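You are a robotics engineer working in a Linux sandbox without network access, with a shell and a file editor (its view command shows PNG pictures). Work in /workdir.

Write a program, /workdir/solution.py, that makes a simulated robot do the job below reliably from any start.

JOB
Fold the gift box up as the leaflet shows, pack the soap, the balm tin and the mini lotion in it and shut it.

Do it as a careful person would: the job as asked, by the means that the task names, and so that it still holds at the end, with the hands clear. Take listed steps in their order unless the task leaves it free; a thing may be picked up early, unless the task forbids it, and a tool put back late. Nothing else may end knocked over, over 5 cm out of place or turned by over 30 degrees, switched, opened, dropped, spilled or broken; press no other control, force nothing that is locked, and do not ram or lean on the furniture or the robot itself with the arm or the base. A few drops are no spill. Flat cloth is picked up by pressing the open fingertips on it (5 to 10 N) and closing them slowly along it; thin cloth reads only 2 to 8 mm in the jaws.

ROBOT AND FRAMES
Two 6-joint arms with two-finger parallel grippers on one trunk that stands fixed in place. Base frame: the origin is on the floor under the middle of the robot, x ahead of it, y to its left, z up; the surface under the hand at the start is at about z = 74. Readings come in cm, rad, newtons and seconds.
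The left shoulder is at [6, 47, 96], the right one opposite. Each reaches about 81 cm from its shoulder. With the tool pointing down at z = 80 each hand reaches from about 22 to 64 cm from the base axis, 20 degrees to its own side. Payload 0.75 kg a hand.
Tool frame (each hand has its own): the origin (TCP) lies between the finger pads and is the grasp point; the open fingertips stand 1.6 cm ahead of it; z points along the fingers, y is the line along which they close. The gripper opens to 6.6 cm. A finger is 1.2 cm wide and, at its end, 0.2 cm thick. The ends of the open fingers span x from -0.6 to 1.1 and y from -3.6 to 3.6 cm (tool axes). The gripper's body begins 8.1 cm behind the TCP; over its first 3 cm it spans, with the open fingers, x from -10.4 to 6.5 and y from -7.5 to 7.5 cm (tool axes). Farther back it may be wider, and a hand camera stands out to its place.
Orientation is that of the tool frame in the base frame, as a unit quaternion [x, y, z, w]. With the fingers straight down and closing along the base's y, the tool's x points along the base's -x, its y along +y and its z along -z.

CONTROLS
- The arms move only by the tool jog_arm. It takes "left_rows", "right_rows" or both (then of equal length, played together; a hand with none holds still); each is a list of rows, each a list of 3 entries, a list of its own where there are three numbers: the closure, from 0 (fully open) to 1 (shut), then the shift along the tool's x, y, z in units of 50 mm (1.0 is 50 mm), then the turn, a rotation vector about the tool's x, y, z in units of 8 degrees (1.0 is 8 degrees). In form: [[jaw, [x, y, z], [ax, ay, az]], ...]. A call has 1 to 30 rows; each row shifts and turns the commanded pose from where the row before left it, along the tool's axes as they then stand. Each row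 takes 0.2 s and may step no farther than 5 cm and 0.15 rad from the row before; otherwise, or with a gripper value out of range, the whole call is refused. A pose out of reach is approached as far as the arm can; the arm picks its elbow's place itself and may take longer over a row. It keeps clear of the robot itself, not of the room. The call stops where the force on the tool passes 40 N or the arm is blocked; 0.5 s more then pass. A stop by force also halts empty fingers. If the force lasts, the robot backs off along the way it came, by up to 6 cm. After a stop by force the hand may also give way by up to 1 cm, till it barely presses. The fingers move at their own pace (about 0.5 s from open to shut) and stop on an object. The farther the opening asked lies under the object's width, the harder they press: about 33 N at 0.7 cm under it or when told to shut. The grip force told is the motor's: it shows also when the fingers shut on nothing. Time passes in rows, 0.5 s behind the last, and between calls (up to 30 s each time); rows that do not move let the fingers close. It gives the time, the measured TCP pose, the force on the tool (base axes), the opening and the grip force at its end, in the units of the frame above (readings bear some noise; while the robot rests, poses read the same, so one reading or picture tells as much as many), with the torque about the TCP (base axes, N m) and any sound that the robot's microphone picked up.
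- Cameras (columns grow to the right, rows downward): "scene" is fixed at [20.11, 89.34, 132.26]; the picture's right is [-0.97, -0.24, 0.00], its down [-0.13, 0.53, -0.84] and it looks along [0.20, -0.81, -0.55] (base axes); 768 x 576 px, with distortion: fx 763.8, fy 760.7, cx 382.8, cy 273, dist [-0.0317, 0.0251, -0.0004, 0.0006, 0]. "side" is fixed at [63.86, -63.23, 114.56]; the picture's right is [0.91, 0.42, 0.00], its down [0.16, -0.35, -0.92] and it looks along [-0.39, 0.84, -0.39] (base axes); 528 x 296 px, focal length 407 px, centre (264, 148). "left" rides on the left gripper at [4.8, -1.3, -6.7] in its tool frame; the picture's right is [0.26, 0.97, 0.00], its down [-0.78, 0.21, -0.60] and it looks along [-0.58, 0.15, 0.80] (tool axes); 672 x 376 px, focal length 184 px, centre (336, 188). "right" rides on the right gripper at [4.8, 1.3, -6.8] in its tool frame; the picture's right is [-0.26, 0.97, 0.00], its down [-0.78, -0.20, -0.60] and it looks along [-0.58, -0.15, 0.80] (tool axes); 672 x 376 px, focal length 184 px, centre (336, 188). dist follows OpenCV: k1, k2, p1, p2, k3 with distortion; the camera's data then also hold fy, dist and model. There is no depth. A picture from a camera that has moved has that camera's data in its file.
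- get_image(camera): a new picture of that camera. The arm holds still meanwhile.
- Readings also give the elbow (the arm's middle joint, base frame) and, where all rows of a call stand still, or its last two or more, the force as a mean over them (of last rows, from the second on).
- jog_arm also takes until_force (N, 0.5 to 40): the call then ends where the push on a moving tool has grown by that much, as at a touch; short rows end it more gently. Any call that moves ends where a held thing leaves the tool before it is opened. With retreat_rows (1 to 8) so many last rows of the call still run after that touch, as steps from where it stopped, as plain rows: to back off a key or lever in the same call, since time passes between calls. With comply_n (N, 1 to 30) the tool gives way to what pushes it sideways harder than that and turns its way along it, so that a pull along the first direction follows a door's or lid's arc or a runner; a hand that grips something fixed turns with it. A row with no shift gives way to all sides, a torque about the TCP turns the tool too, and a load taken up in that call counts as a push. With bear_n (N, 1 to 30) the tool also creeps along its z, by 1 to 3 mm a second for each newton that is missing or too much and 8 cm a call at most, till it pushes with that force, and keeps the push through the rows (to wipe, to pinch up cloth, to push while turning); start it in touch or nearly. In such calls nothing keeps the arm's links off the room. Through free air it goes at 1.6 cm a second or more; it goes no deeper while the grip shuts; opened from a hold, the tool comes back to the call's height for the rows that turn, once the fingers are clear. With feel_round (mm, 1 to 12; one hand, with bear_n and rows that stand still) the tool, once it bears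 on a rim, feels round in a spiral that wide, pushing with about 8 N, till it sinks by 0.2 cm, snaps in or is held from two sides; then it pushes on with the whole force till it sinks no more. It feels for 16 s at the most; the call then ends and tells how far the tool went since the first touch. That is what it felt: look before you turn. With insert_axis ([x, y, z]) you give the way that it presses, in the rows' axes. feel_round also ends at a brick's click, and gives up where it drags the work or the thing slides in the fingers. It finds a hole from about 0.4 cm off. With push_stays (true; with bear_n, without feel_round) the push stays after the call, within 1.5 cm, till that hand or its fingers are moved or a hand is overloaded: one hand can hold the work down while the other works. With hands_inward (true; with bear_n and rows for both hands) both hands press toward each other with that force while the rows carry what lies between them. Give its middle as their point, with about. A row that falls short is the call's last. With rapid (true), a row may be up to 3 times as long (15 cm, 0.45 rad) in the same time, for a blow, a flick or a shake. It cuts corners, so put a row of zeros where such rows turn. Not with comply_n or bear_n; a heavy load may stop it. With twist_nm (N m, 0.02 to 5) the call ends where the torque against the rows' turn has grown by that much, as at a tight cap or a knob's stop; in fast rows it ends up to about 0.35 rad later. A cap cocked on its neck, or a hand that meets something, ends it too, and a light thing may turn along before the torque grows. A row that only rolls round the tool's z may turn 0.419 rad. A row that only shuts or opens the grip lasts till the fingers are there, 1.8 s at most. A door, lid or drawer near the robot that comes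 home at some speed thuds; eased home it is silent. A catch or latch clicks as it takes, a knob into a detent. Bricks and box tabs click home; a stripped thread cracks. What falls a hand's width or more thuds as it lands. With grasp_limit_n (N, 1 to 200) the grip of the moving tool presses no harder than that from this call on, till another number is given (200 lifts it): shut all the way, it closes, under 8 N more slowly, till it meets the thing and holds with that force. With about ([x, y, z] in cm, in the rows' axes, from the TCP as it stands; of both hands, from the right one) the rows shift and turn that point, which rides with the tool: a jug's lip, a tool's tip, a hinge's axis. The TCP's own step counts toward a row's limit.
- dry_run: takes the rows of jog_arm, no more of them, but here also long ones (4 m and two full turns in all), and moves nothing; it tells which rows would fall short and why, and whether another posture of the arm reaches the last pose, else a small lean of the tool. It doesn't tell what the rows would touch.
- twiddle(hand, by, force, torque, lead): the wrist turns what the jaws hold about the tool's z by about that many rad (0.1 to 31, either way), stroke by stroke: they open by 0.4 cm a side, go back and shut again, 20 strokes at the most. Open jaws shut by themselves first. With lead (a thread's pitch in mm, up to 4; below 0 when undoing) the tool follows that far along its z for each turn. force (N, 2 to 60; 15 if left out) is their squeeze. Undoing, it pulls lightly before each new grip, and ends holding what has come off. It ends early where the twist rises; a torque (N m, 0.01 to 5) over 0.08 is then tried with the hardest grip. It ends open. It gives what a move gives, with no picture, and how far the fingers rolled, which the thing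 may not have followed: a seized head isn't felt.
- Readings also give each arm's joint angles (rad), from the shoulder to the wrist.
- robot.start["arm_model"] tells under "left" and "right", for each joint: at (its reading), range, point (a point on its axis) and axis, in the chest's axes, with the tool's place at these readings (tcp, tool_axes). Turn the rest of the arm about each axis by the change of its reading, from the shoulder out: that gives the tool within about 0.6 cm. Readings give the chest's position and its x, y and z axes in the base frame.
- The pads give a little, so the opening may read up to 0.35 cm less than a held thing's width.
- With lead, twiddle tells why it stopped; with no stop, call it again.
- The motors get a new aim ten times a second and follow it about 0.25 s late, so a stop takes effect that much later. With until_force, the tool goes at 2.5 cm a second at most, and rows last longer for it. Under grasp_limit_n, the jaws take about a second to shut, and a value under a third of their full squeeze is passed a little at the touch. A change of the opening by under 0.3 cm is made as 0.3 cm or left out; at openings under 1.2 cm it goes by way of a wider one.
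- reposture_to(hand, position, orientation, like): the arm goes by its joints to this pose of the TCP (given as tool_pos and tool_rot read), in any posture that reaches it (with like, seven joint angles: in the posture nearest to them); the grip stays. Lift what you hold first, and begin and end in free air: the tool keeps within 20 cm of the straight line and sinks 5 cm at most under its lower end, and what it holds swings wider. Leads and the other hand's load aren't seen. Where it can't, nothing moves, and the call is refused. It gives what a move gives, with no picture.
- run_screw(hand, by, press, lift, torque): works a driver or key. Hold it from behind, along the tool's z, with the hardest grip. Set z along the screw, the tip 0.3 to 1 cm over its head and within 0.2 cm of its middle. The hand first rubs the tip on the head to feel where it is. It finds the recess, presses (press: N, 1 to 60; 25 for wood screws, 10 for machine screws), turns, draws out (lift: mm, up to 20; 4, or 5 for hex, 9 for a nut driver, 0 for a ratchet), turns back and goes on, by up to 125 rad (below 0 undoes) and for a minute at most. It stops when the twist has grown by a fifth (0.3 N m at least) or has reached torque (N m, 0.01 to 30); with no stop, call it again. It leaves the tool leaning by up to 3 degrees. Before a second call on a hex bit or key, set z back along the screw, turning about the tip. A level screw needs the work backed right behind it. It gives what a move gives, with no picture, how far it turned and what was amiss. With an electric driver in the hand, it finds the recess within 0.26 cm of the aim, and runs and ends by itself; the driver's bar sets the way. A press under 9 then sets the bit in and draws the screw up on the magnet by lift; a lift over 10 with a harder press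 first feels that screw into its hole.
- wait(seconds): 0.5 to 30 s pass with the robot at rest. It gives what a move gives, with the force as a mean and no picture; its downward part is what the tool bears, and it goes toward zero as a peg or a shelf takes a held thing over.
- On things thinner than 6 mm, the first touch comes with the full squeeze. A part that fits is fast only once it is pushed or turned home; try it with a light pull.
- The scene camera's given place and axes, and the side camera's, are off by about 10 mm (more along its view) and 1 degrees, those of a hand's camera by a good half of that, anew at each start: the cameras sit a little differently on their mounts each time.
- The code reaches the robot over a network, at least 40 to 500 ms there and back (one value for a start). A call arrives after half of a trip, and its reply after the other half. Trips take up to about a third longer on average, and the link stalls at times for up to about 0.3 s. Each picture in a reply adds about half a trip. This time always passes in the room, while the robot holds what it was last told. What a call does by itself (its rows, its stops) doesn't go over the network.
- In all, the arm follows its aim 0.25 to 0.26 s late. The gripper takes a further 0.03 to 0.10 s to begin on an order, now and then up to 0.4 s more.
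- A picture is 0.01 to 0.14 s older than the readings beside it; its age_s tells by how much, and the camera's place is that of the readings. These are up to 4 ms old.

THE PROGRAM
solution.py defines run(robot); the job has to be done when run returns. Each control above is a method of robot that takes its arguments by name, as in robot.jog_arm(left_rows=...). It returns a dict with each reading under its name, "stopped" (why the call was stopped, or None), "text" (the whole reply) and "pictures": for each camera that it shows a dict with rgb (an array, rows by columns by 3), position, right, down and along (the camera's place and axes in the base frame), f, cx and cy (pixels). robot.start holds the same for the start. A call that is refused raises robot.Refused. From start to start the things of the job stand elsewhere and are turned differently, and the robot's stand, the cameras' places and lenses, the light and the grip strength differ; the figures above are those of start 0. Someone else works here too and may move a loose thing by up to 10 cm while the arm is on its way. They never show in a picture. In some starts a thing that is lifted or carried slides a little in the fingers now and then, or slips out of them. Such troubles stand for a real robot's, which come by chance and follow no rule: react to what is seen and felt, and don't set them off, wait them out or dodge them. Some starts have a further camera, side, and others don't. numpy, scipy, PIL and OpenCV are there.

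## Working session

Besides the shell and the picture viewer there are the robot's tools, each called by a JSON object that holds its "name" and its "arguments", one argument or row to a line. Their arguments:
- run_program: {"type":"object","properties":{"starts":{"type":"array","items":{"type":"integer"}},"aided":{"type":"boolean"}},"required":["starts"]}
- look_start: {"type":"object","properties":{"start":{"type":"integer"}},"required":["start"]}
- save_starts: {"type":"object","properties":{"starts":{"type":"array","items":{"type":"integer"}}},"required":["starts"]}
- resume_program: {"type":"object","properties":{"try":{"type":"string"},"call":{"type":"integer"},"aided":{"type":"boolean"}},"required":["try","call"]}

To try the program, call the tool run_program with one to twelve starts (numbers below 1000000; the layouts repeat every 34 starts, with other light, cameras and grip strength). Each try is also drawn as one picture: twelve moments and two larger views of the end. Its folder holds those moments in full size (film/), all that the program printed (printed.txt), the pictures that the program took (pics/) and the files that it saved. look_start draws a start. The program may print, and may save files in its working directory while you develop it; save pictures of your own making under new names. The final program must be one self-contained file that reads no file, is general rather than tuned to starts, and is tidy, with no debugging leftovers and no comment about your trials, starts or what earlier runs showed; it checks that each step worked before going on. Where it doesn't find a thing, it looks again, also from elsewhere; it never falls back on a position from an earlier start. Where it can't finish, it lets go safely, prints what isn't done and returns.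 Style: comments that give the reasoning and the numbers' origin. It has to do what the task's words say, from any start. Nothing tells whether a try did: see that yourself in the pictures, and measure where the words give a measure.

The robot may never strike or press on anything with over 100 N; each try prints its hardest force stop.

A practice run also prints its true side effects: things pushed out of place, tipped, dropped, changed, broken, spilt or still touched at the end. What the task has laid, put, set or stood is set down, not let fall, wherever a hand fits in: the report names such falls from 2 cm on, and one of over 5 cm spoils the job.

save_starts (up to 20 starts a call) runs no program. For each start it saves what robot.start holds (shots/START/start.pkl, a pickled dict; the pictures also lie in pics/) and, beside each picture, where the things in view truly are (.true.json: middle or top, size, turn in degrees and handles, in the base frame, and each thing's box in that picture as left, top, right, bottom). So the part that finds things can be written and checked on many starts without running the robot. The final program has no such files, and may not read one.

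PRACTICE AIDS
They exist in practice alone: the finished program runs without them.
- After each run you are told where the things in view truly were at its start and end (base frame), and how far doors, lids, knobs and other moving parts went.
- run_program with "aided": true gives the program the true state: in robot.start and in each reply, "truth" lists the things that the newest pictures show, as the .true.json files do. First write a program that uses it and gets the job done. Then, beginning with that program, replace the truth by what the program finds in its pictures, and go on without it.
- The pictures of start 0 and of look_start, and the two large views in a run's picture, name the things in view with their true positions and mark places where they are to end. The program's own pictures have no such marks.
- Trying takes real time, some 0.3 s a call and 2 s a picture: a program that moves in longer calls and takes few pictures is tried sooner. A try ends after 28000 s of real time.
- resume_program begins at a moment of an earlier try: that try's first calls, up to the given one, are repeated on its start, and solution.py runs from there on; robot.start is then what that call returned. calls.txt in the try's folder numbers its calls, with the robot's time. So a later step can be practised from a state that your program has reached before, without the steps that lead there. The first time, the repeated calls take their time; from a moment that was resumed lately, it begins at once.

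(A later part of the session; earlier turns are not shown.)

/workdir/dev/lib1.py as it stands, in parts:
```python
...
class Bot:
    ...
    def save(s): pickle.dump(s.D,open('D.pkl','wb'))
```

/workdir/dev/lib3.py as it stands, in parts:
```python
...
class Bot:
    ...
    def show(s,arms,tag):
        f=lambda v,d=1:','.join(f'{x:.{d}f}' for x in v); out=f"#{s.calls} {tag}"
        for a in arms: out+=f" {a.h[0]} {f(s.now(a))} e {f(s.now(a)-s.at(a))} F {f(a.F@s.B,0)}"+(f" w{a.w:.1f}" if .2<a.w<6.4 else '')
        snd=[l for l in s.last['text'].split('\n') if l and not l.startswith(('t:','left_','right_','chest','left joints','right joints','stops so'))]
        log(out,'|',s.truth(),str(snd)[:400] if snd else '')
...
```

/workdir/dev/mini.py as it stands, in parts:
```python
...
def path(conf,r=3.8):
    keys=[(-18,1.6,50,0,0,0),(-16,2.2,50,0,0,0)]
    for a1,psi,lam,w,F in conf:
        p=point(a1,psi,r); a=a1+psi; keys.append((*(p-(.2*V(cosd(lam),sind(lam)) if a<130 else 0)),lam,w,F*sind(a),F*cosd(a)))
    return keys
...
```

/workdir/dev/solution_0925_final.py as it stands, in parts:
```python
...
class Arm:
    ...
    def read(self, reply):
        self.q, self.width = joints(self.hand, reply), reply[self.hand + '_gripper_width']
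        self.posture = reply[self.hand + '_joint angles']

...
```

```bash
cd /workdir && for d in runs/130_start*; do echo "$d: repostures: $(grep -n reposture $d/calls.txt | cut -d: -f1 | tr '\n' ' ')"; done; python3 - <<'E'
import glob,os
from PIL import Image,ImageDraw
ds=sorted(glob.glob('runs/130_start*'))
W,H=448,251
sheet=Image.new('RGB',(W*3,H*4))
for i,d in enumerate(ds):
    ps=sorted(glob.glob(d+'/pics/*.png'))
    im=Image.open(ps[-1]).convert('RGB').resize((W,H))
    ImageDraw.Draw(im).text((4,4),d[-4:]+' '+os.path.basename(ps[-1]),fill=(255,255,0))
    sheet.paste(im,(i%3*W,i//3*H))
sheet.save('/tmp/show.png')
E
for s in 1037 1041 1043 1046 1047; do echo == $s; ls runs/130_start$s/pics | grep png | sed 's/.png//; s/_left/l/; s/_right/r/; s/_scene/s/' | tr '\n' ' '; echo; done
```

```text
runs/130_start1035: repostures: 1 3 
runs/130_start1036: repostures: 1 3 
runs/130_start1037: repostures: 1 3 166 169 293 296 397 400 
runs/130_start1038: repostures: 1 3 
runs/130_start1040: repostures: 1 3 
runs/130_start1041: repostures: 1 3 
runs/130_start1042: repostures: 1 3 
runs/130_start1043: repostures: 1 3 381 384 
runs/130_start1044: repostures: 1 3 
runs/130_start1045: repostures: 1 3 
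runs/130_start1046: repostures: 1 3 261 264 365 368 
runs/130_start1047: repostures: 1 3 323 326 
== 1037
000l 000r 000s 000_side 006s 008l 011l 013l 016l 019l 021l 024l 026l 030r 032r 035r 037r 039r 042r 044r 047r 049s 059s 060l 070s 071l 086s 087l 094s 095l 100s 101l 109s 110l 119s 120l 126s 127l 132s 133l 149s 150l 159s 160l 169s 170l 179s 180l 201s 202l 220s 221l 242s 243l 249s 250l 260s 261l 264s 265l 275s 276l 288s 289l 292s 293l 302s 303l 307s 308l 311r 313s 315r 317r 320r 332s 333l 336l 339r 341r 343s 345s 347r 349r 352r 360r 364l 365s 366l 374s 375l 376l 379r 381s 383r 385r 388r 396r 400l 401s 402l 410s 411l 412l 415r 417s 419r 421r 424r 436s 437l 440l 442l 445r 447r 449s 451s 453r 455r 458r 466r 470l 471s 472l 480s 481l 482l 484l 487s 488l 510s 511l 
== 1041
000l 000r 000s 000_side 006s 008l 011l 013l 016l 019l 021l 024l 026l 030r 032r 035r 037r 039r 042r 044r 047r 049s 059s 060l 070s 071l 081s 082l 091s 092l 101s 102l 114s 115l 125s 126l 137s 138l 150s 151l 158s 159l 165s 166l 171s 172l 180s 181l 189s 190l 196s 197l 202s 203l 218s 219l 228s 229l 238s 239l 248s 249l 269s 270l 288s 289l 295s 296l 306s 307l 310s 311l 321s 322l 325s 326l 338s 339l 342s 343l 352s 353l 357s 358l 361r 363s 365r 367r 370r 378r 383l 384s 385l 393s 394l 395l 398r 400s 402r 404r 407r 415r 419l 420s 421l 429s 430l 431l 434r 436s 438r 440r 443r 451r 456l 457s 458l 466s 467l 468l 470l 473s 474l 495s 496l 
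== 1043
000l 000r 000s 000_side 005s 007l 010l 012l 014l 017l 019l 022l 024l 028r 030r 033r 035r 037r 040r 042r 045r 047s 057s 058l 067s 068l 082s 083l 090s 091l 096s 097l 105s 106l 115s 116l 125s 126l 135s 136l 145s 146l 152s 153l 158s 159l 168s 169l 183s 184l 193s 194l 203s 204l 213s 214l 234s 235l 255s 256l 262s 263l 273s 274l 277s 278l 288s 289l 301s 302l 305s 306l 315s 316l 320s 321l 324r 326s 328r 330r 333r 341r 345l 346s 347l 355s 356l 357l 360r 362s 364r 366r 369r 377r 381l 382s 383l 391s 392l 393l 396r 398r 400s 402r 404r 407r 419s 420l 424l 427r 429r 431s 433s 435r 437r 440r 448r 453l 454s 455l 463s 464l 465l 467l 470s 471l 493s 494l 
== 1046
000l 000r 000s 000_side 006s 008l 011l 013l 016l 019l 021l 024l 026l 030r 032r 035r 037r 039r 042r 044r 047r 049s 059s 060l 070s 071l 084s 085l 092s 093l 098s 099l 108s 109l 115s 116l 121s 122l 138s 139l 148s 149l 158s 159l 168s 169l 189s 190l 208s 209l 215s 216l 226s 227l 230s 231l 241s 242l 254s 255l 258s 259l 268s 269l 273s 274l 277r 279s 281r 283r 286r 298s 299l 302l 305r 307r 309s 311s 313r 315r 318r 326r 330l 331s 332l 340s 341l 342l 345r 347s 349r 351r 354r 362r 366l 367s 368l 376s 377l 378l 381r 383s 385r 387r 390r 402s 403l 406l 409r 411r 413s 415s 417r 419r 422r 430r 434l 435s 436l 444s 445l 446l 448l 451s 452l 473s 474l 
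== 1047
000l 000r 000s 000_side 006s 008l 011l 013l 016l 018l 021l 023l 026l 029r 032r 034r 037r 039r 042r 044r 047r 049s 059s 060l 069s 070l 084s 085l 093s 094l 104s 105l 116s 117l 129s 130l 136s 137l 142s 143l 152s 153l 161s 162l 168s 169l 174s 175l 189s 190l 199s 200l 209s 210l 219s 220l 239s 240l 259s 260l 266s 267l 277s 278l 281s 282l 292s 293l 305s 306l 309s 310l 319s 320l 324s 325l 328r 330s 332r 334r 337r 345r 349l 350s 351l 363s 364l 367l 369l 372r 374r 376s 380l 381s 382l 391s 392l 393l 396r 398s 400r 402r 405r 413r 417l 418s 419l 427s 428l 429l 432r 434s 436r 438r 441r 449r 453l 454s 455l 463s 464l 465l 467l 470s 471l 492s 493l 
```

View /tmp/show.png

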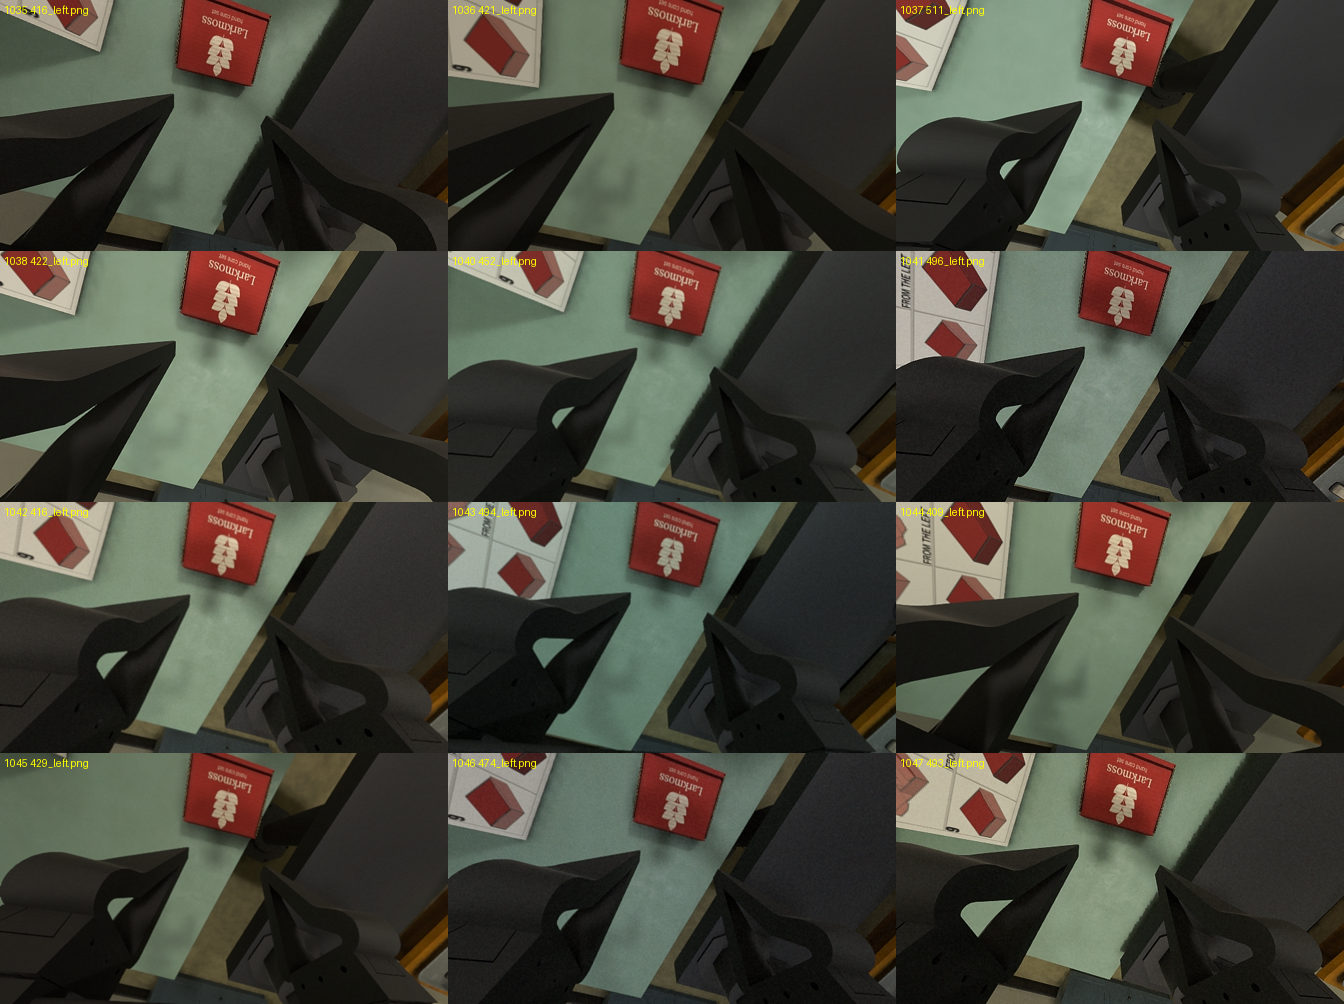

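```bash
cd /workdir && python3 - <<'E'
import cv2,numpy as np
rows=[('1037',['180_left','201_scene','202_left']),('1037',['320_right','332_scene','341_right']),('1037',['424_right','436_scene','447_right']),('1043',['407_right','419_scene','429_right']),('1046',['286_right','298_scene','307_right']),('1046',['390_right','402_scene','411_right']),('1047',['351_left','363_scene','367_left'])]
out=[]
for s,ns in rows:
    r=[]
    for n in ns:
        im=cv2.imread(f'runs/130_start{s}/pics/{n}.png')
        im=cv2.resize(im,(420,236)) if 'scene' not in n else cv2.resize(im[130:490,60:700],(420,236))
        cv2.putText(im,s+' '+n,(5,20),0,0.6,(0,255,255),2); r.append(im)
    out.append(np.hstack(r))
cv2.imwrite('/tmp/show.png',np.vstack(out))
E
sed -n 152,175p runs/130_start1037/calls.txt; cmp solution.py runs/130_start1047/solution.py && cmp solution.py runs/129_start1025/solution.py && echo same
```

```text
152 338.7 s get_image
153 339.0 s get_image
154 346.5 s jog_arm
155 347.4 s jog_arm
156 353.1 s jog_arm
157 354.0 s jog_arm
158 356.2 s jog_arm
159 357.1 s jog_arm
160 361.0 s jog_arm
161 361.9 s jog_arm
162 363.3 s jog_arm
163 366.8 s jog_arm
164 368.3 s jog_arm
165 370.9 s jog_arm
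166 371.8 s reposture_to
167 373.2 s jog_arm
168 375.7 s jog_arm
169 376.6 s reposture_to
170 381.6 s jog_arm
171 384.4 s jog_arm
172 384.6 s get_image
173 384.9 s get_image
174 386.8 s jog_arm
175 389.6 s jog_arm
same
```

View /tmp/show.png

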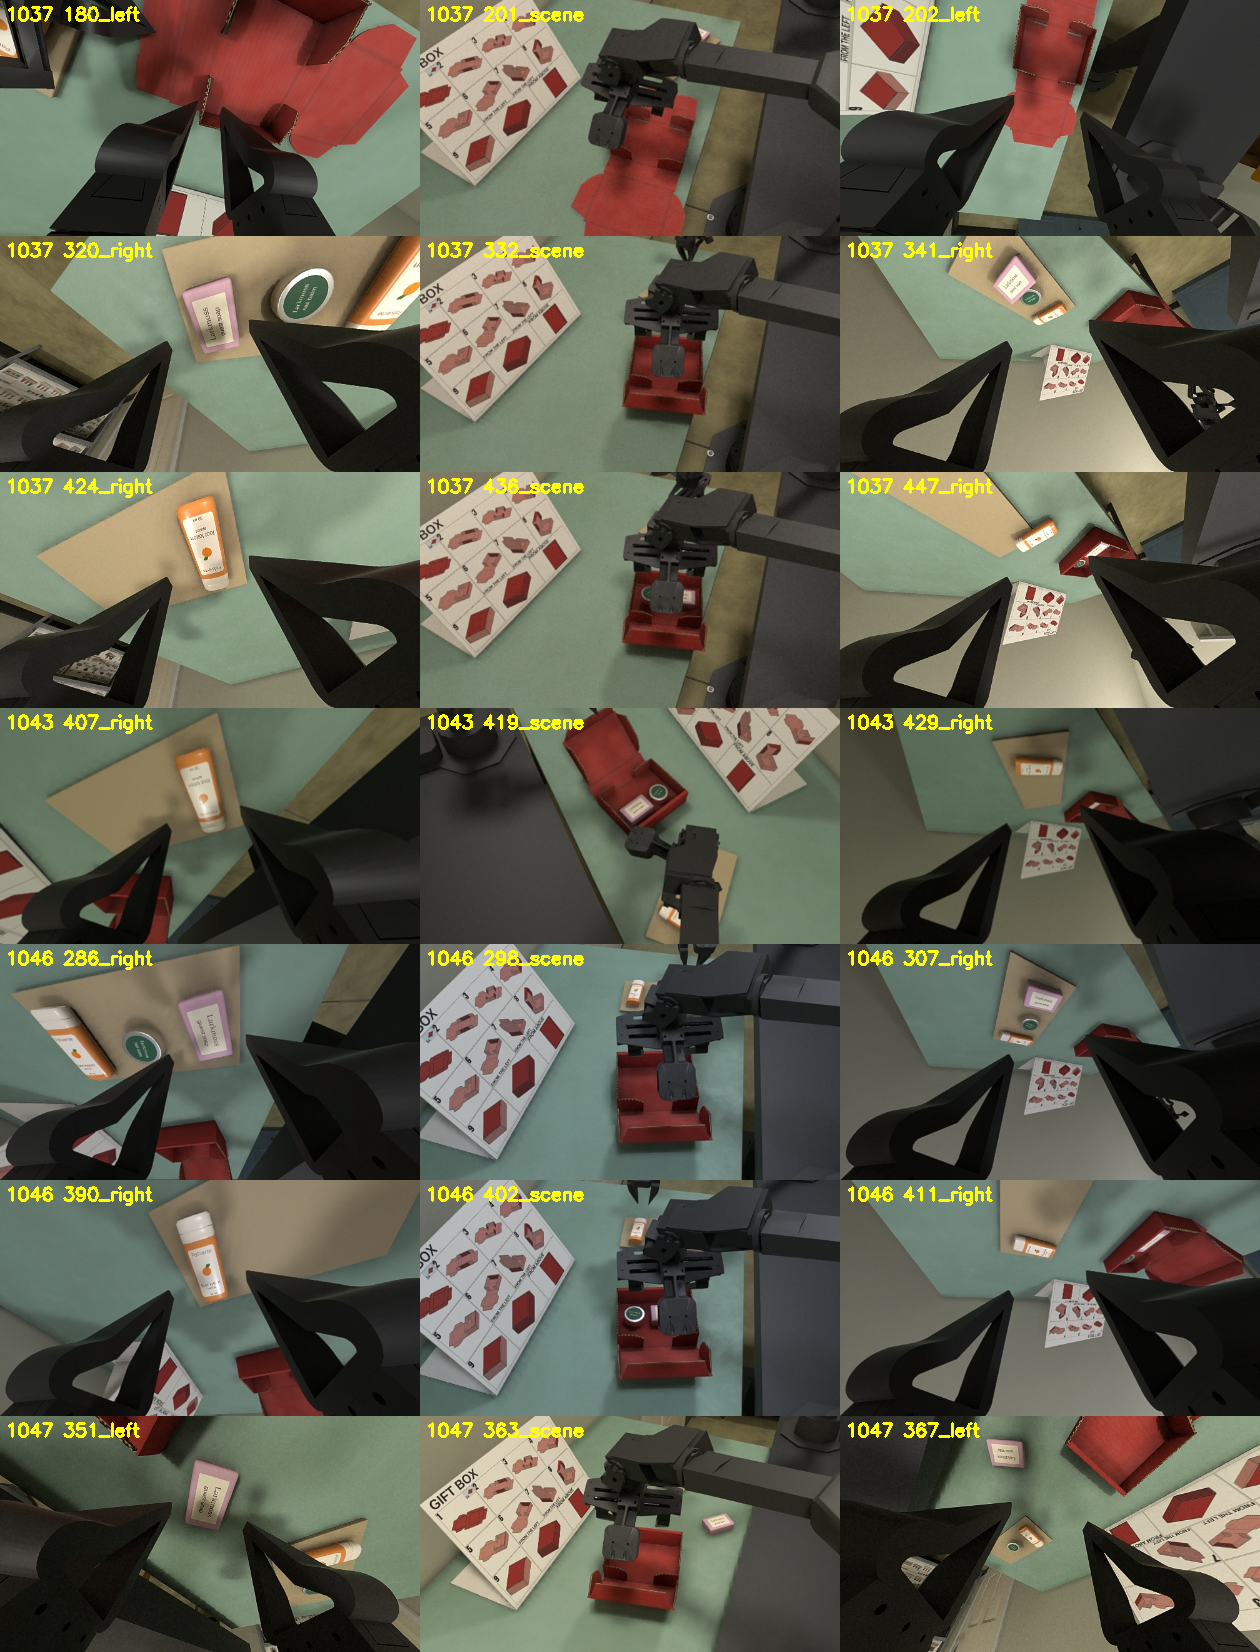

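```bash
cd /workdir && grep -n -A28 "def let_go" solution.py; grep -n -A32 "def go(" solution.py; for s in 130_start1037:284,294 130_start1037:388,398 130_start1043:372,382 130_start1046:252,262 130_start1046:356,366 130_start1047:314,324; do n=${s%%:*}; r=${s##*:}; echo == $n; sed -n "${r}p" runs/$n/calls.txt | tr '\n' ';'; echo; done
```

```text
950:    def let_go(self):
951-        """After a mishap the hands open and leave: the higher one first, while the other keeps the card down."""
952-        for arm in self.arms:
953-            arm.restart(arm.sent)
954-        for arm in sorted(self.arms, key=lambda arm: -self.at(arm, TIP)[2]):
955-            z = 20 if arm is self.left else 12
956-            for _ in range(3):
957-                try:
958-                    self.to(arm, opening=min(arm.width + 1.5, OPEN), n=3)
959-                    self.go(grasp_limit_n=200)
960-                    self.release(arm, z=z, back=5 * (self.at(arm)[2] < z))
961-                    self.go()
962-                    self.rebase(arm)
963-                    break
964-                except Bumped:
965-                    arm.restart(arm.sent)
966-
967-    # ---------------------------------------------------------------------------------------------- looking
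968-
969-    def picture(self, name):
970-        return self.world.view(name, self.robot.get_image(camera=name))
971-
972-    def overlook(self, x=0):
973-        """The left hand high over the box, from where it sees all of it."""
974-        self.up(self.left, 22)
975-        self.left.travel(self.origin + rz(self.world.yaw) @ V(x, 12, 25), rz(self.world.yaw) @ lean(0, 22), TIP, OPEN)
976-        self.go(settle=True)
977-
978-    def glance(self, cm, degrees, doubts, lost=False):
878:    def go(self, settle=False, **options):
879-        """Play the queued rows of both arms together."""
880-        moving = [arm for arm in self.arms if arm.rows]
881-        while any(arm.rows for arm in moving):
882-            n = min(30, max(len(arm.rows) for arm in moving))
883-            reply = self.robot.jog_arm(**{arm.hand + '_rows': arm.take(n) for arm in moving}, **options)
884-            self.clicks += reply['text'].count('click')
885-            for arm in self.arms:
886-                arm.read(reply)
887-                if reply['stopped']:        # the robot then takes the measured poses of both arms as its commands
888-                    arm.restart(arm.q)
889-            if reply['stopped'] or 'out of reach' in reply['text']:
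890-                raise Bumped(reply['stopped'] or 'out of reach')
891-        for arm in moving * settle:
892-            arm.settle()
893-
894-    def up(self, arm, z=9):
895-        """Queue a lift to the height z, drawing in if need be. A push is eased off first, or it drags the card."""
896-        if arm.force.any():
897-            self.to(arm, tip=TIP)
898-            self.to(arm, self.at(arm) + EZ * 0.4, n=2)
899-        point, R = self.at(arm, TIP), self.B @ self.attitude(arm)
900-        if point[2] < z:
901-            point[2] = z
902-            wrist = self.base(point) - R @ (TIP + HAND * EZ) - SHOULDER[arm.hand]
903-            spare = math.sqrt(59**2 - wrist[2]**2) - norm(wrist[:2])        # the arm is 60.6 long up to the wrist
904-            self.to(arm, point + min(spare, 0) * unit(wrist * (1, 1, 0)) @ self.B, tip=TIP)
905-
906-    def over(self, arm, point, R, tip=TIP, opening=None, z=9):
907-        """Go to a point from above, by way of the height z; the last 1.5 cm with the error just measured."""
908-        self.up(arm, z)
909-        x, y, _ = self.at(arm, TIP)
910-        if arm is self.left and x * point[0] < -9 and min(y, point[1]) < 4:
== 130_start1037
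284 679.8 s jog_arm;285 680.8 s jog_arm;286 681.0 s get_image;287 683.6 s jog_arm;288 684.5 s jog_arm;289 686.2 s jog_arm;290 689.2 s jog_arm;291 690.5 s jog_arm;292 692.0 s jog_arm;293 693.0 s reposture_to;294 694.5 s jog_arm;
== 130_start1037
388 836.1 s jog_arm;389 837.0 s jog_arm;390 837.2 s get_image;391 839.5 s jog_arm;392 840.4 s jog_arm;393 842.1 s jog_arm;394 844.9 s jog_arm;395 846.2 s jog_arm;396 847.7 s jog_arm;397 848.6 s reposture_to;398 849.9 s jog_arm;
== 130_start1043
372 730.4 s jog_arm;373 731.2 s jog_arm;374 731.2 s get_image;375 733.3 s jog_arm;376 734.1 s jog_arm;377 735.6 s jog_arm;378 738.1 s jog_arm;379 739.2 s jog_arm;380 740.6 s jog_arm;381 741.4 s reposture_to;382 742.8 s jog_arm;
== 130_start1046
252 663.9 s jog_arm;253 665.0 s jog_arm;254 665.4 s get_image;255 667.7 s jog_arm;256 668.8 s jog_arm;257 670.4 s jog_arm;258 672.7 s jog_arm;259 674.2 s jog_arm;260 675.9 s jog_arm;261 676.9 s reposture_to;262 678.5 s jog_arm;
== 130_start1046
356 848.1 s jog_arm;357 849.1 s jog_arm;358 849.5 s get_image;359 852.0 s jog_arm;360 853.0 s jog_arm;361 855.1 s jog_arm;362 857.4 s jog_arm;363 858.8 s jog_arm;364 860.4 s jog_arm;365 861.5 s reposture_to;366 863.0 s jog_arm;
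== 130_start1047
314 703.2 s jog_arm;315 703.3 s get_image;316 704.5 s get_image;317 704.6 s get_image;318 706.3 s jog_arm;319 707.1 s jog_arm;320 708.5 s jog_arm;321 709.7 s jog_arm;322 711.1 s jog_arm;323 711.9 s reposture_to;324 713.3 s jog_arm;
```

```bash
cd /workdir && cmp solution.py dev/solution_0925_final.py && cat > solution.py <<'E'
def run(robot):
    print('STOPPED:', robot.start.get('stopped'))
    print('TEXT:', robot.start['text'][:420].replace('\n', ' | '))
    print('WIDTHS:', robot.start['left_gripper_width'], robot.start['right_gripper_width'])
E
```

```text
(no output)
```

{"name": "resume_program", "arguments": {
  "try": "runs/130_start1037",
  "call": 163
}}

```text
start 1037: the program ran to its end; ended at 367 s after 0 calls; force stops 0; side effects: gift inner is still touched; picture: runs/131_start1037/film.png
truly, at the start (base frame, cm): gift box middle [50.4, 20.1, 74.1], turned -1.0 degrees; soap middle [41.8, -24.6, 75.9], turned 165.0 degrees; gift box inside top [50.4, 20.3, 74.3], turned -1.0 degrees; balm tin middle [44.1, -16.0, 75.8], turned 149.0 degrees; mini lotion middle [48.2, -8.2, 75.9], turned -116.0 degrees; gift box left front ear middle [39.1, 10.9, 74.1], turned to -0.0 degrees (shut 90.0, open 0.0); gift box left side middle [39.3, 20.4, 74.1], turned to 0.0 degrees (shut 90.0, open 0.0); gift box front wall middle [50.1, 10.8, 74.1], turned to -0.0 degrees (shut 90.0, open 0.0); gift box wall top middle [50.1, 8.0, 74.1], turned to -0.0 degrees (shut 90.0, open 0.0); gift box inner wall middle [50.0, 5.3, 74.1], turned to 0.0 degrees (shut 90.0, open 0.0); gift box left back ear middle [39.6, 29.6, 74.1], turned to 0.0 degrees (shut 90.0, open 0.0); gift box back wall middle [50.6, 29.4, 74.1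], turned to -0.0 degrees (shut 90.0, open 0.0); parts board middle [45.0, -16.4, 74.4], turned 159.0 degrees; gift box right front ear middle [61.2, 10.3, 74.1], turned to -0.0 degrees (shut 90.0, open 0.0); gift box right side middle [61.4, 19.8, 74.1], turned to 0.0 degrees (shut 90.0, open 0.0); gift box left lid wing middle [40.8, 38.8, 74.1], turned to 0.0 degrees (shut 90.0, open 0.0)
truly, at the end (base frame, cm): gift box middle [42.0, 21.4, 74.3], turned 4.0 degrees; soap middle [41.8, -24.6, 75.9], turned 165.0 degrees; gift box inside top [42.0, 21.6, 74.4], turned 4.0 degrees; balm tin middle [44.1, -16.0, 75.8], turned 149.0 degrees; mini lotion middle [48.2, -8.2, 75.9], turned -116.0 degrees; gift box inner wall middle [43.1, 6.7, 74.2], turned to 0.2 degrees (shut 90.0, open 0.0); gift box left front ear middle [36.6, 14.1, 76.7], turned to 85.5 degrees (shut 90.0, open 0.0); gift box wall top middle [42.9, 9.4, 74.2], turned to -0.3 degrees (shut 90.0, open 0.0); gift box front wall middle [42.7, 12.1, 74.2], turned to 1.2 degrees (shut 90.0, open 0.0); gift box left side middle [33.2, 20.7, 76.7], turned to 86.5 degrees (shut 90.0, open 0.0); gift box right front ear middle [48.4, 15.0, 76.8], turned to 85.0 degrees (shut 90.0, open 0.0); gift box left back ear middle [35.4, 27.6, 77.0], turned to 86.0 degrees (shut 90.0, open 0.0); gift box right side middle [50.8, 22.0, 76.7], turned to 85.4 degrees (shut 90.0, open 0.0); gift box back wall middle [41.3, 30.7, 74.4], turned to -0.8 degrees (shut 90.0, open 0.0); parts board middle [45.0, -16.4, 74.4], turned 159.0 degrees; gift box right back ear middle [47.6, 28.6, 77.0], turned to 85.9 degrees (shut 90.0, open 0.0)
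truly, parts that move: gift box left front ear turns from 90 (shut) to 0 (open) degrees: -0 at the start, -22.4 to 149.8 on the way, 85.5 at the end; gift box left side turns from 90 (shut) to 0 (open) degrees: 0 at the start, -0.1 to 144.1 on the way, 86.5 at the end; gift box front wall turns from 90 (shut) to 0 (open) degrees: -0 at the start, -1.3 to 1.2 on the way, 1.2 at the end; gift box wall top turns from 90 (shut) to 0 (open) degrees: -0 at the start, -0.3 to 0.6 on the way, -0.3 at the end; gift box inner wall turns from 90 (shut) to 0 (open) degrees: 0 at the start, 0 to 1 on the way, 0.2 at the end; gift box left back ear turns from 90 (shut) to 0 (open) degrees: 0 at the start, -22.4 to 148.9 on the way, 86 at the end; gift box back wall turns from 90 (shut) to 0 (open) degrees: -0 at the start, -0.8 to 0.1 on the way, -0.8 at the end; gift box right front ear turns from 90 (shut) to 0 (open) degrees: -0 at the start, -19.2 to 148.9 on the way, 85 at the end
STOPPED: stopped in row 11 (left hand): the held thing left the tool; the commanded pose is now the measured one
TEXT: t: 366.8 | left_tool_pos: [32.98, 12.72, 82.02] | left_tool_rot: [-0.661, 0.683, 0.214, 0.225] | left_contact_force: [0.1, -0.1, -0.1] | left_wrist_torque: [-0.01, 0.02, 0.01] | left_gripper_width: 0.0 | left_grip_force: 24.2 | left_joint angles: [1.049, 0.84, 0.0, 1.196, -0.321, 1.655, 2.649] | left_elbow: [19.09, 24.21, 111.59] | right_tool_pos: [47.83, 4.54, 76.21] | right_tool_rot: [0.645, 0.703, 0.284, -0.097] | right_contact_force: 
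WIDTHS: 0.0 0.0
```

{"name": "resume_program", "arguments": {
  "try": "runs/130_start1046",
  "call": 258
}}

```text
start 1046: the program ran to its end; ended at 673 s after 0 calls; force stops 0; side effects: none; picture: runs/132_start1046/film.png
truly, at the start (base frame, cm): gift box middle [43.5, 12.9, 74.1], turned -2.0 degrees; soap middle [33.2, -16.7, 75.9], turned 102.0 degrees; gift box inside top [43.5, 13.0, 74.3], turned -2.0 degrees; balm tin middle [41.9, -14.7, 75.8], turned 86.0 degrees; mini lotion middle [50.7, -14.8, 75.9], turned -179.0 degrees; parts board middle [42.0, -15.7, 74.4], turned 96.0 degrees; gift box left side middle [32.4, 13.3, 74.1], turned to 0.0 degrees (shut 90.0, open 0.0); gift box left front ear middle [32.1, 3.8, 74.1], turned to -0.0 degrees (shut 90.0, open 0.0); gift box inner wall middle [42.9, -1.9, 74.1], turned to 0.0 degrees (shut 90.0, open 0.0); gift box left back ear middle [32.8, 22.6, 74.1], turned to 0.0 degrees (shut 90.0, open 0.0); gift box front wall middle [43.1, 3.5, 74.1], turned to -0.0 degrees (shut 90.0, open 0.0); gift box wall top middle [43.0, 0.8, 74.1], turned to -0.0 degrees (shut 90.0, open 0.0); gift box back wall middle [43.8, 22.2, 74.1], turned to -0.0 degrees (shut 90.0, open 0.0); gift box left lid wing middle [34.2, 31.7, 74.1], turned to 0.0 degrees (shut 90.0, open 0.0); gift box right side middle [54.5, 12.4, 74.1], turned to 0.0 degrees (shut 90.0, open 0.0); gift box lid middle [44.2, 31.0, 74.1], turned to 0.0 degrees (shut 90.0, open 0.0)
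truly, at the end (base frame, cm): gift box middle [39.6, 17.2, 74.1], turned 14.0 degrees; soap middle [33.6, -15.9, 75.9], turned 103.0 degrees; gift box inside top [39.6, 17.4, 74.3], turned 14.0 degrees; balm tin middle [41.9, -14.7, 75.8], turned 86.0 degrees; mini lotion middle [50.7, -14.8, 75.9], turned -179.0 degrees; parts board middle [42.0, -15.7, 74.4], turned 96.0 degrees; gift box lid flap middle [34.7, 37.2, 86.9], turned to 59.1 degrees (shut 90.0, open 0.0); gift box lid middle [35.9, 32.5, 81.1], turned to 0.1 degrees (shut 90.0, open 0.0); gift box left lid wing middle [28.1, 29.7, 82.7], turned to 88.1 degrees (shut 90.0, open 0.0); gift box right lid wing middle [44.1, 33.6, 82.7], turned to 87.1 degrees (shut 90.0, open 0.0); gift box left front ear middle [35.6, 9.5, 76.6], turned to 89.6 degrees (shut 90.0, open 0.0); gift box wall top middle [41.2, 10.8, 79.0], turned to 89.9 degrees (shut 90.0, open 0.0); gift box front wall middle [41.3, 10.5, 76.6], turned to 89.4 degrees (shut 90.0, open 0.0); gift box inner wall middle [41.1, 11.2, 76.6], turned to 89.3 degrees (shut 90.0, open 0.0); gift box right front ear middle [46.8, 12.2, 76.6], turned to 89.6 degrees (shut 90.0, open 0.0); gift box left side middle [31.2, 15.2, 76.6], turned to 89.5 degrees (shut 90.0, open 0.0)
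truly, parts that move: gift box left side turns from 90 (shut) to 0 (open) degrees: 0 at the start, 0 to 141.8 on the way, 89.5 at the end; gift box left front ear turns from 90 (shut) to 0 (open) degrees: -0 at the start, -15.8 to 150.5 on the way, 89.6 at the end; gift box inner wall turns from 90 (shut) to 0 (open) degrees: 0 at the start, 0 to 108.8 on the way, 89.3 at the end; gift box left back ear turns from 90 (shut) to 0 (open) degrees: 0 at the start, -15.7 to 149.4 on the way, 86.6 at the end; gift box front wall turns from 90 (shut) to 0 (open) degrees: -0 at the start, -1.3 to 90.5 on the way, 89.4 at the end; gift box wall top turns from 90 (shut) to 0 (open) degrees: -0 at the start, -0.2 to 97.6 on the way, 89.9 at the end; gift box back wall turns from 90 (shut) to 0 (open) degrees: -0 at the start, -1.2 to 44.7 on the way, 38 at the end; gift box left lid wing turns from 90 (shut) to 0 (open) degrees: 0 at the start, 0 to 147.3 on the way, 88.1 at the end
STOPPED: stopped in row 5 (right hand): the held thing left the tool; the commanded pose is now the measured one
TEXT: t: 672.7 | left_tool_pos: [32.95, 40.17, 99.65] | left_tool_rot: [0.0, 0.999, 0.016, 0.029] | left_contact_force: [1.6, -0.6, 1.2] | left_wrist_torque: [0.02, 0.06, 0.06] | left_gripper_width: 6.57 | left_grip_force: 0.2 | left_joint angles: [0.281, -0.272, 0.0, 2.075, -0.047, 1.293, 0.291] | left_elbow: [3.79, 47.59, 126.52] | right_tool_pos: [35.2, -12.68, 81.48] | right_tool_rot: [0.786, -0.618, -0.017, 0.003] | right_contact_force: [0
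WIDTHS: 6.57 0.0
```

{"name": "resume_program", "arguments": {
  "try": "runs/130_start1047",
  "call": 320
}}

```text
start 1047: the program ran to its end; ended at 709 s after 0 calls; force stops 0; side effects: none; picture: runs/133_start1047/film.png
truly, at the start (base frame, cm): gift box middle [34.6, 11.4, 74.1], turned -19.0 degrees; soap middle [44.9, -34.1, 75.9], turned -177.0 degrees; gift box inside top [34.7, 11.5, 74.3], turned -19.0 degrees; balm tin middle [44.3, -25.2, 75.8], turned 167.0 degrees; mini lotion middle [45.8, -16.5, 75.9], turned -98.0 degrees; parts board middle [45.3, -25.3, 74.4], turned 177.0 degrees; gift box front wall middle [31.5, 2.5, 74.1], turned to -0.0 degrees (shut 90.0, open 0.0); gift box left front ear middle [21.1, 6.0, 74.1], turned to -0.0 degrees (shut 90.0, open 0.0); gift box wall top middle [30.6, 0.0, 74.1], turned to -0.0 degrees (shut 90.0, open 0.0); gift box left side middle [24.2, 15.0, 74.1], turned to 0.0 degrees (shut 90.0, open 0.0); gift box inner wall middle [29.8, -2.6, 74.1], turned to 0.0 degrees (shut 90.0, open 0.0); gift box back wall middle [37.7, 20.2, 74.1], turned to -0.0 degrees (shut 90.0, open 0.0); gift box left back ear middle [27.2, 23.7, 74.1], turned to 0.0 degrees (shut 90.0, open 0.0); gift box right front ear middle [41.9, -1.3, 74.1], turned to -0.0 degrees (shut 90.0, open 0.0); gift box right side middle [45.1, 7.7, 74.1], turned to 0.0 degrees (shut 90.0, open 0.0); gift box right back ear middle [48.1, 16.5, 74.1], turned to 0.0 degrees (shut 90.0, open 0.0)
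truly, at the end (base frame, cm): gift box middle [39.7, 17.0, 74.1], turned 14.0 degrees; soap middle [25.8, -2.5, 75.1], turned -136.0 degrees; gift box inside top [39.6, 17.2, 74.3], turned 14.0 degrees; balm tin middle [44.3, -25.2, 75.8], turned 167.0 degrees; mini lotion middle [45.8, -16.5, 75.9], turned -98.0 degrees; gift box left front ear middle [35.7, 9.3, 76.6], turned to 89.6 degrees (shut 90.0, open 0.0); gift box front wall middle [41.4, 10.3, 76.6], turned to 89.4 degrees (shut 90.0, open 0.0); gift box inner wall middle [41.2, 11.0, 76.6], turned to 90.3 degrees (shut 90.0, open 0.0); gift box wall top middle [41.3, 10.6, 79.0], turned to 88.8 degrees (shut 90.0, open 0.0); gift box left side middle [31.3, 14.9, 76.6], turned to 89.2 degrees (shut 90.0, open 0.0); gift box right front ear middle [46.9, 12.0, 76.6], turned to 89.6 degrees (shut 90.0, open 0.0); gift box left back ear middle [32.3, 22.1, 76.6], turned to 86.5 degrees (shut 90.0, open 0.0); gift box right side middle [48.1, 19.1, 76.6], turned to 89.2 degrees (shut 90.0, open 0.0); gift box back wall middle [37.6, 25.5, 75.7], turned to 40.9 degrees (shut 90.0, open 0.0); gift box right back ear middle [43.9, 25.0, 76.6], turned to 86.7 degrees (shut 90.0, open 0.0); parts board middle [45.3, -25.3, 74.4], turned 177.0 degrees
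truly, parts that move: gift box front wall turns from 90 (shut) to 0 (open) degrees: -0 at the start, -1.3 to 90.2 on the way, 89.4 at the end; gift box left front ear turns from 90 (shut) to 0 (open) degrees: -0 at the start, -15 to 150.3 on the way, 89.6 at the end; gift box wall top turns from 90 (shut) to 0 (open) degrees: -0 at the start, -0.3 to 97.3 on the way, 88.8 at the end; gift box left side turns from 90 (shut) to 0 (open) degrees: 0 at the start, 0 to 141.7 on the way, 89.2 at the end; gift box inner wall turns from 90 (shut) to 0 (open) degrees: 0 at the start, 0 to 108.7 on the way, 90.3 at the end; gift box back wall turns from 90 (shut) to 0 (open) degrees: -0 at the start, -1.4 to 44.7 on the way, 40.9 at the end; gift box left back ear turns from 90 (shut) to 0 (open) degrees: 0 at the start, -15 to 149.9 on the way, 86.5 at the end; gift box right front ear turns from 90 (shut) to 0 (open) degrees: -0 at the start, -19.7 to 149.7 on the way, 89.6 at the end
STOPPED: None
TEXT: t: 708.5 | left_tool_pos: [34.39, 1.14, 76.17] | left_tool_rot: [0.92, 0.392, 0.0, 0.007] | left_contact_force: [-2.0, 3.0, 1.5] | left_mean force: [-1.62, 2.78, 0.22] | left_wrist_torque: [-0.03, -0.04, 0.01] | left_gripper_width: 0.0 | left_grip_force: 21.8 | left_joint angles: [1.016, 0.894, 0.0, 1.162, 0.002, 1.072, -1.319] | left_elbow: [20.31, 24.0, 110.2] | right_tool_pos: [31.95, -22.29, 99.47] | right_tool_rot: [0.012, 1.0, 0.016
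WIDTHS: 0.0 5.62
```

```bash
cd /workdir && cp dev/solution_0925_final.py solution.py && cmp solution.py runs/130_start1047/solution.py && cmp solution.py runs/129_start1025/solution.py && echo "identical to the program of the 24 tries" && cd /tmp && python3 -c "
ns={}; exec(compile(open('/workdir/solution.py').read(),'solution.py','exec'),ns); print(callable(ns['run']))" && grep -c -i -E "truth|pickle|debug" /workdir/solution.py; wc -l /workdir/solution.py
```

```text
identical to the program of the 24 tries
True
0
2134 /workdir/solution.py
```

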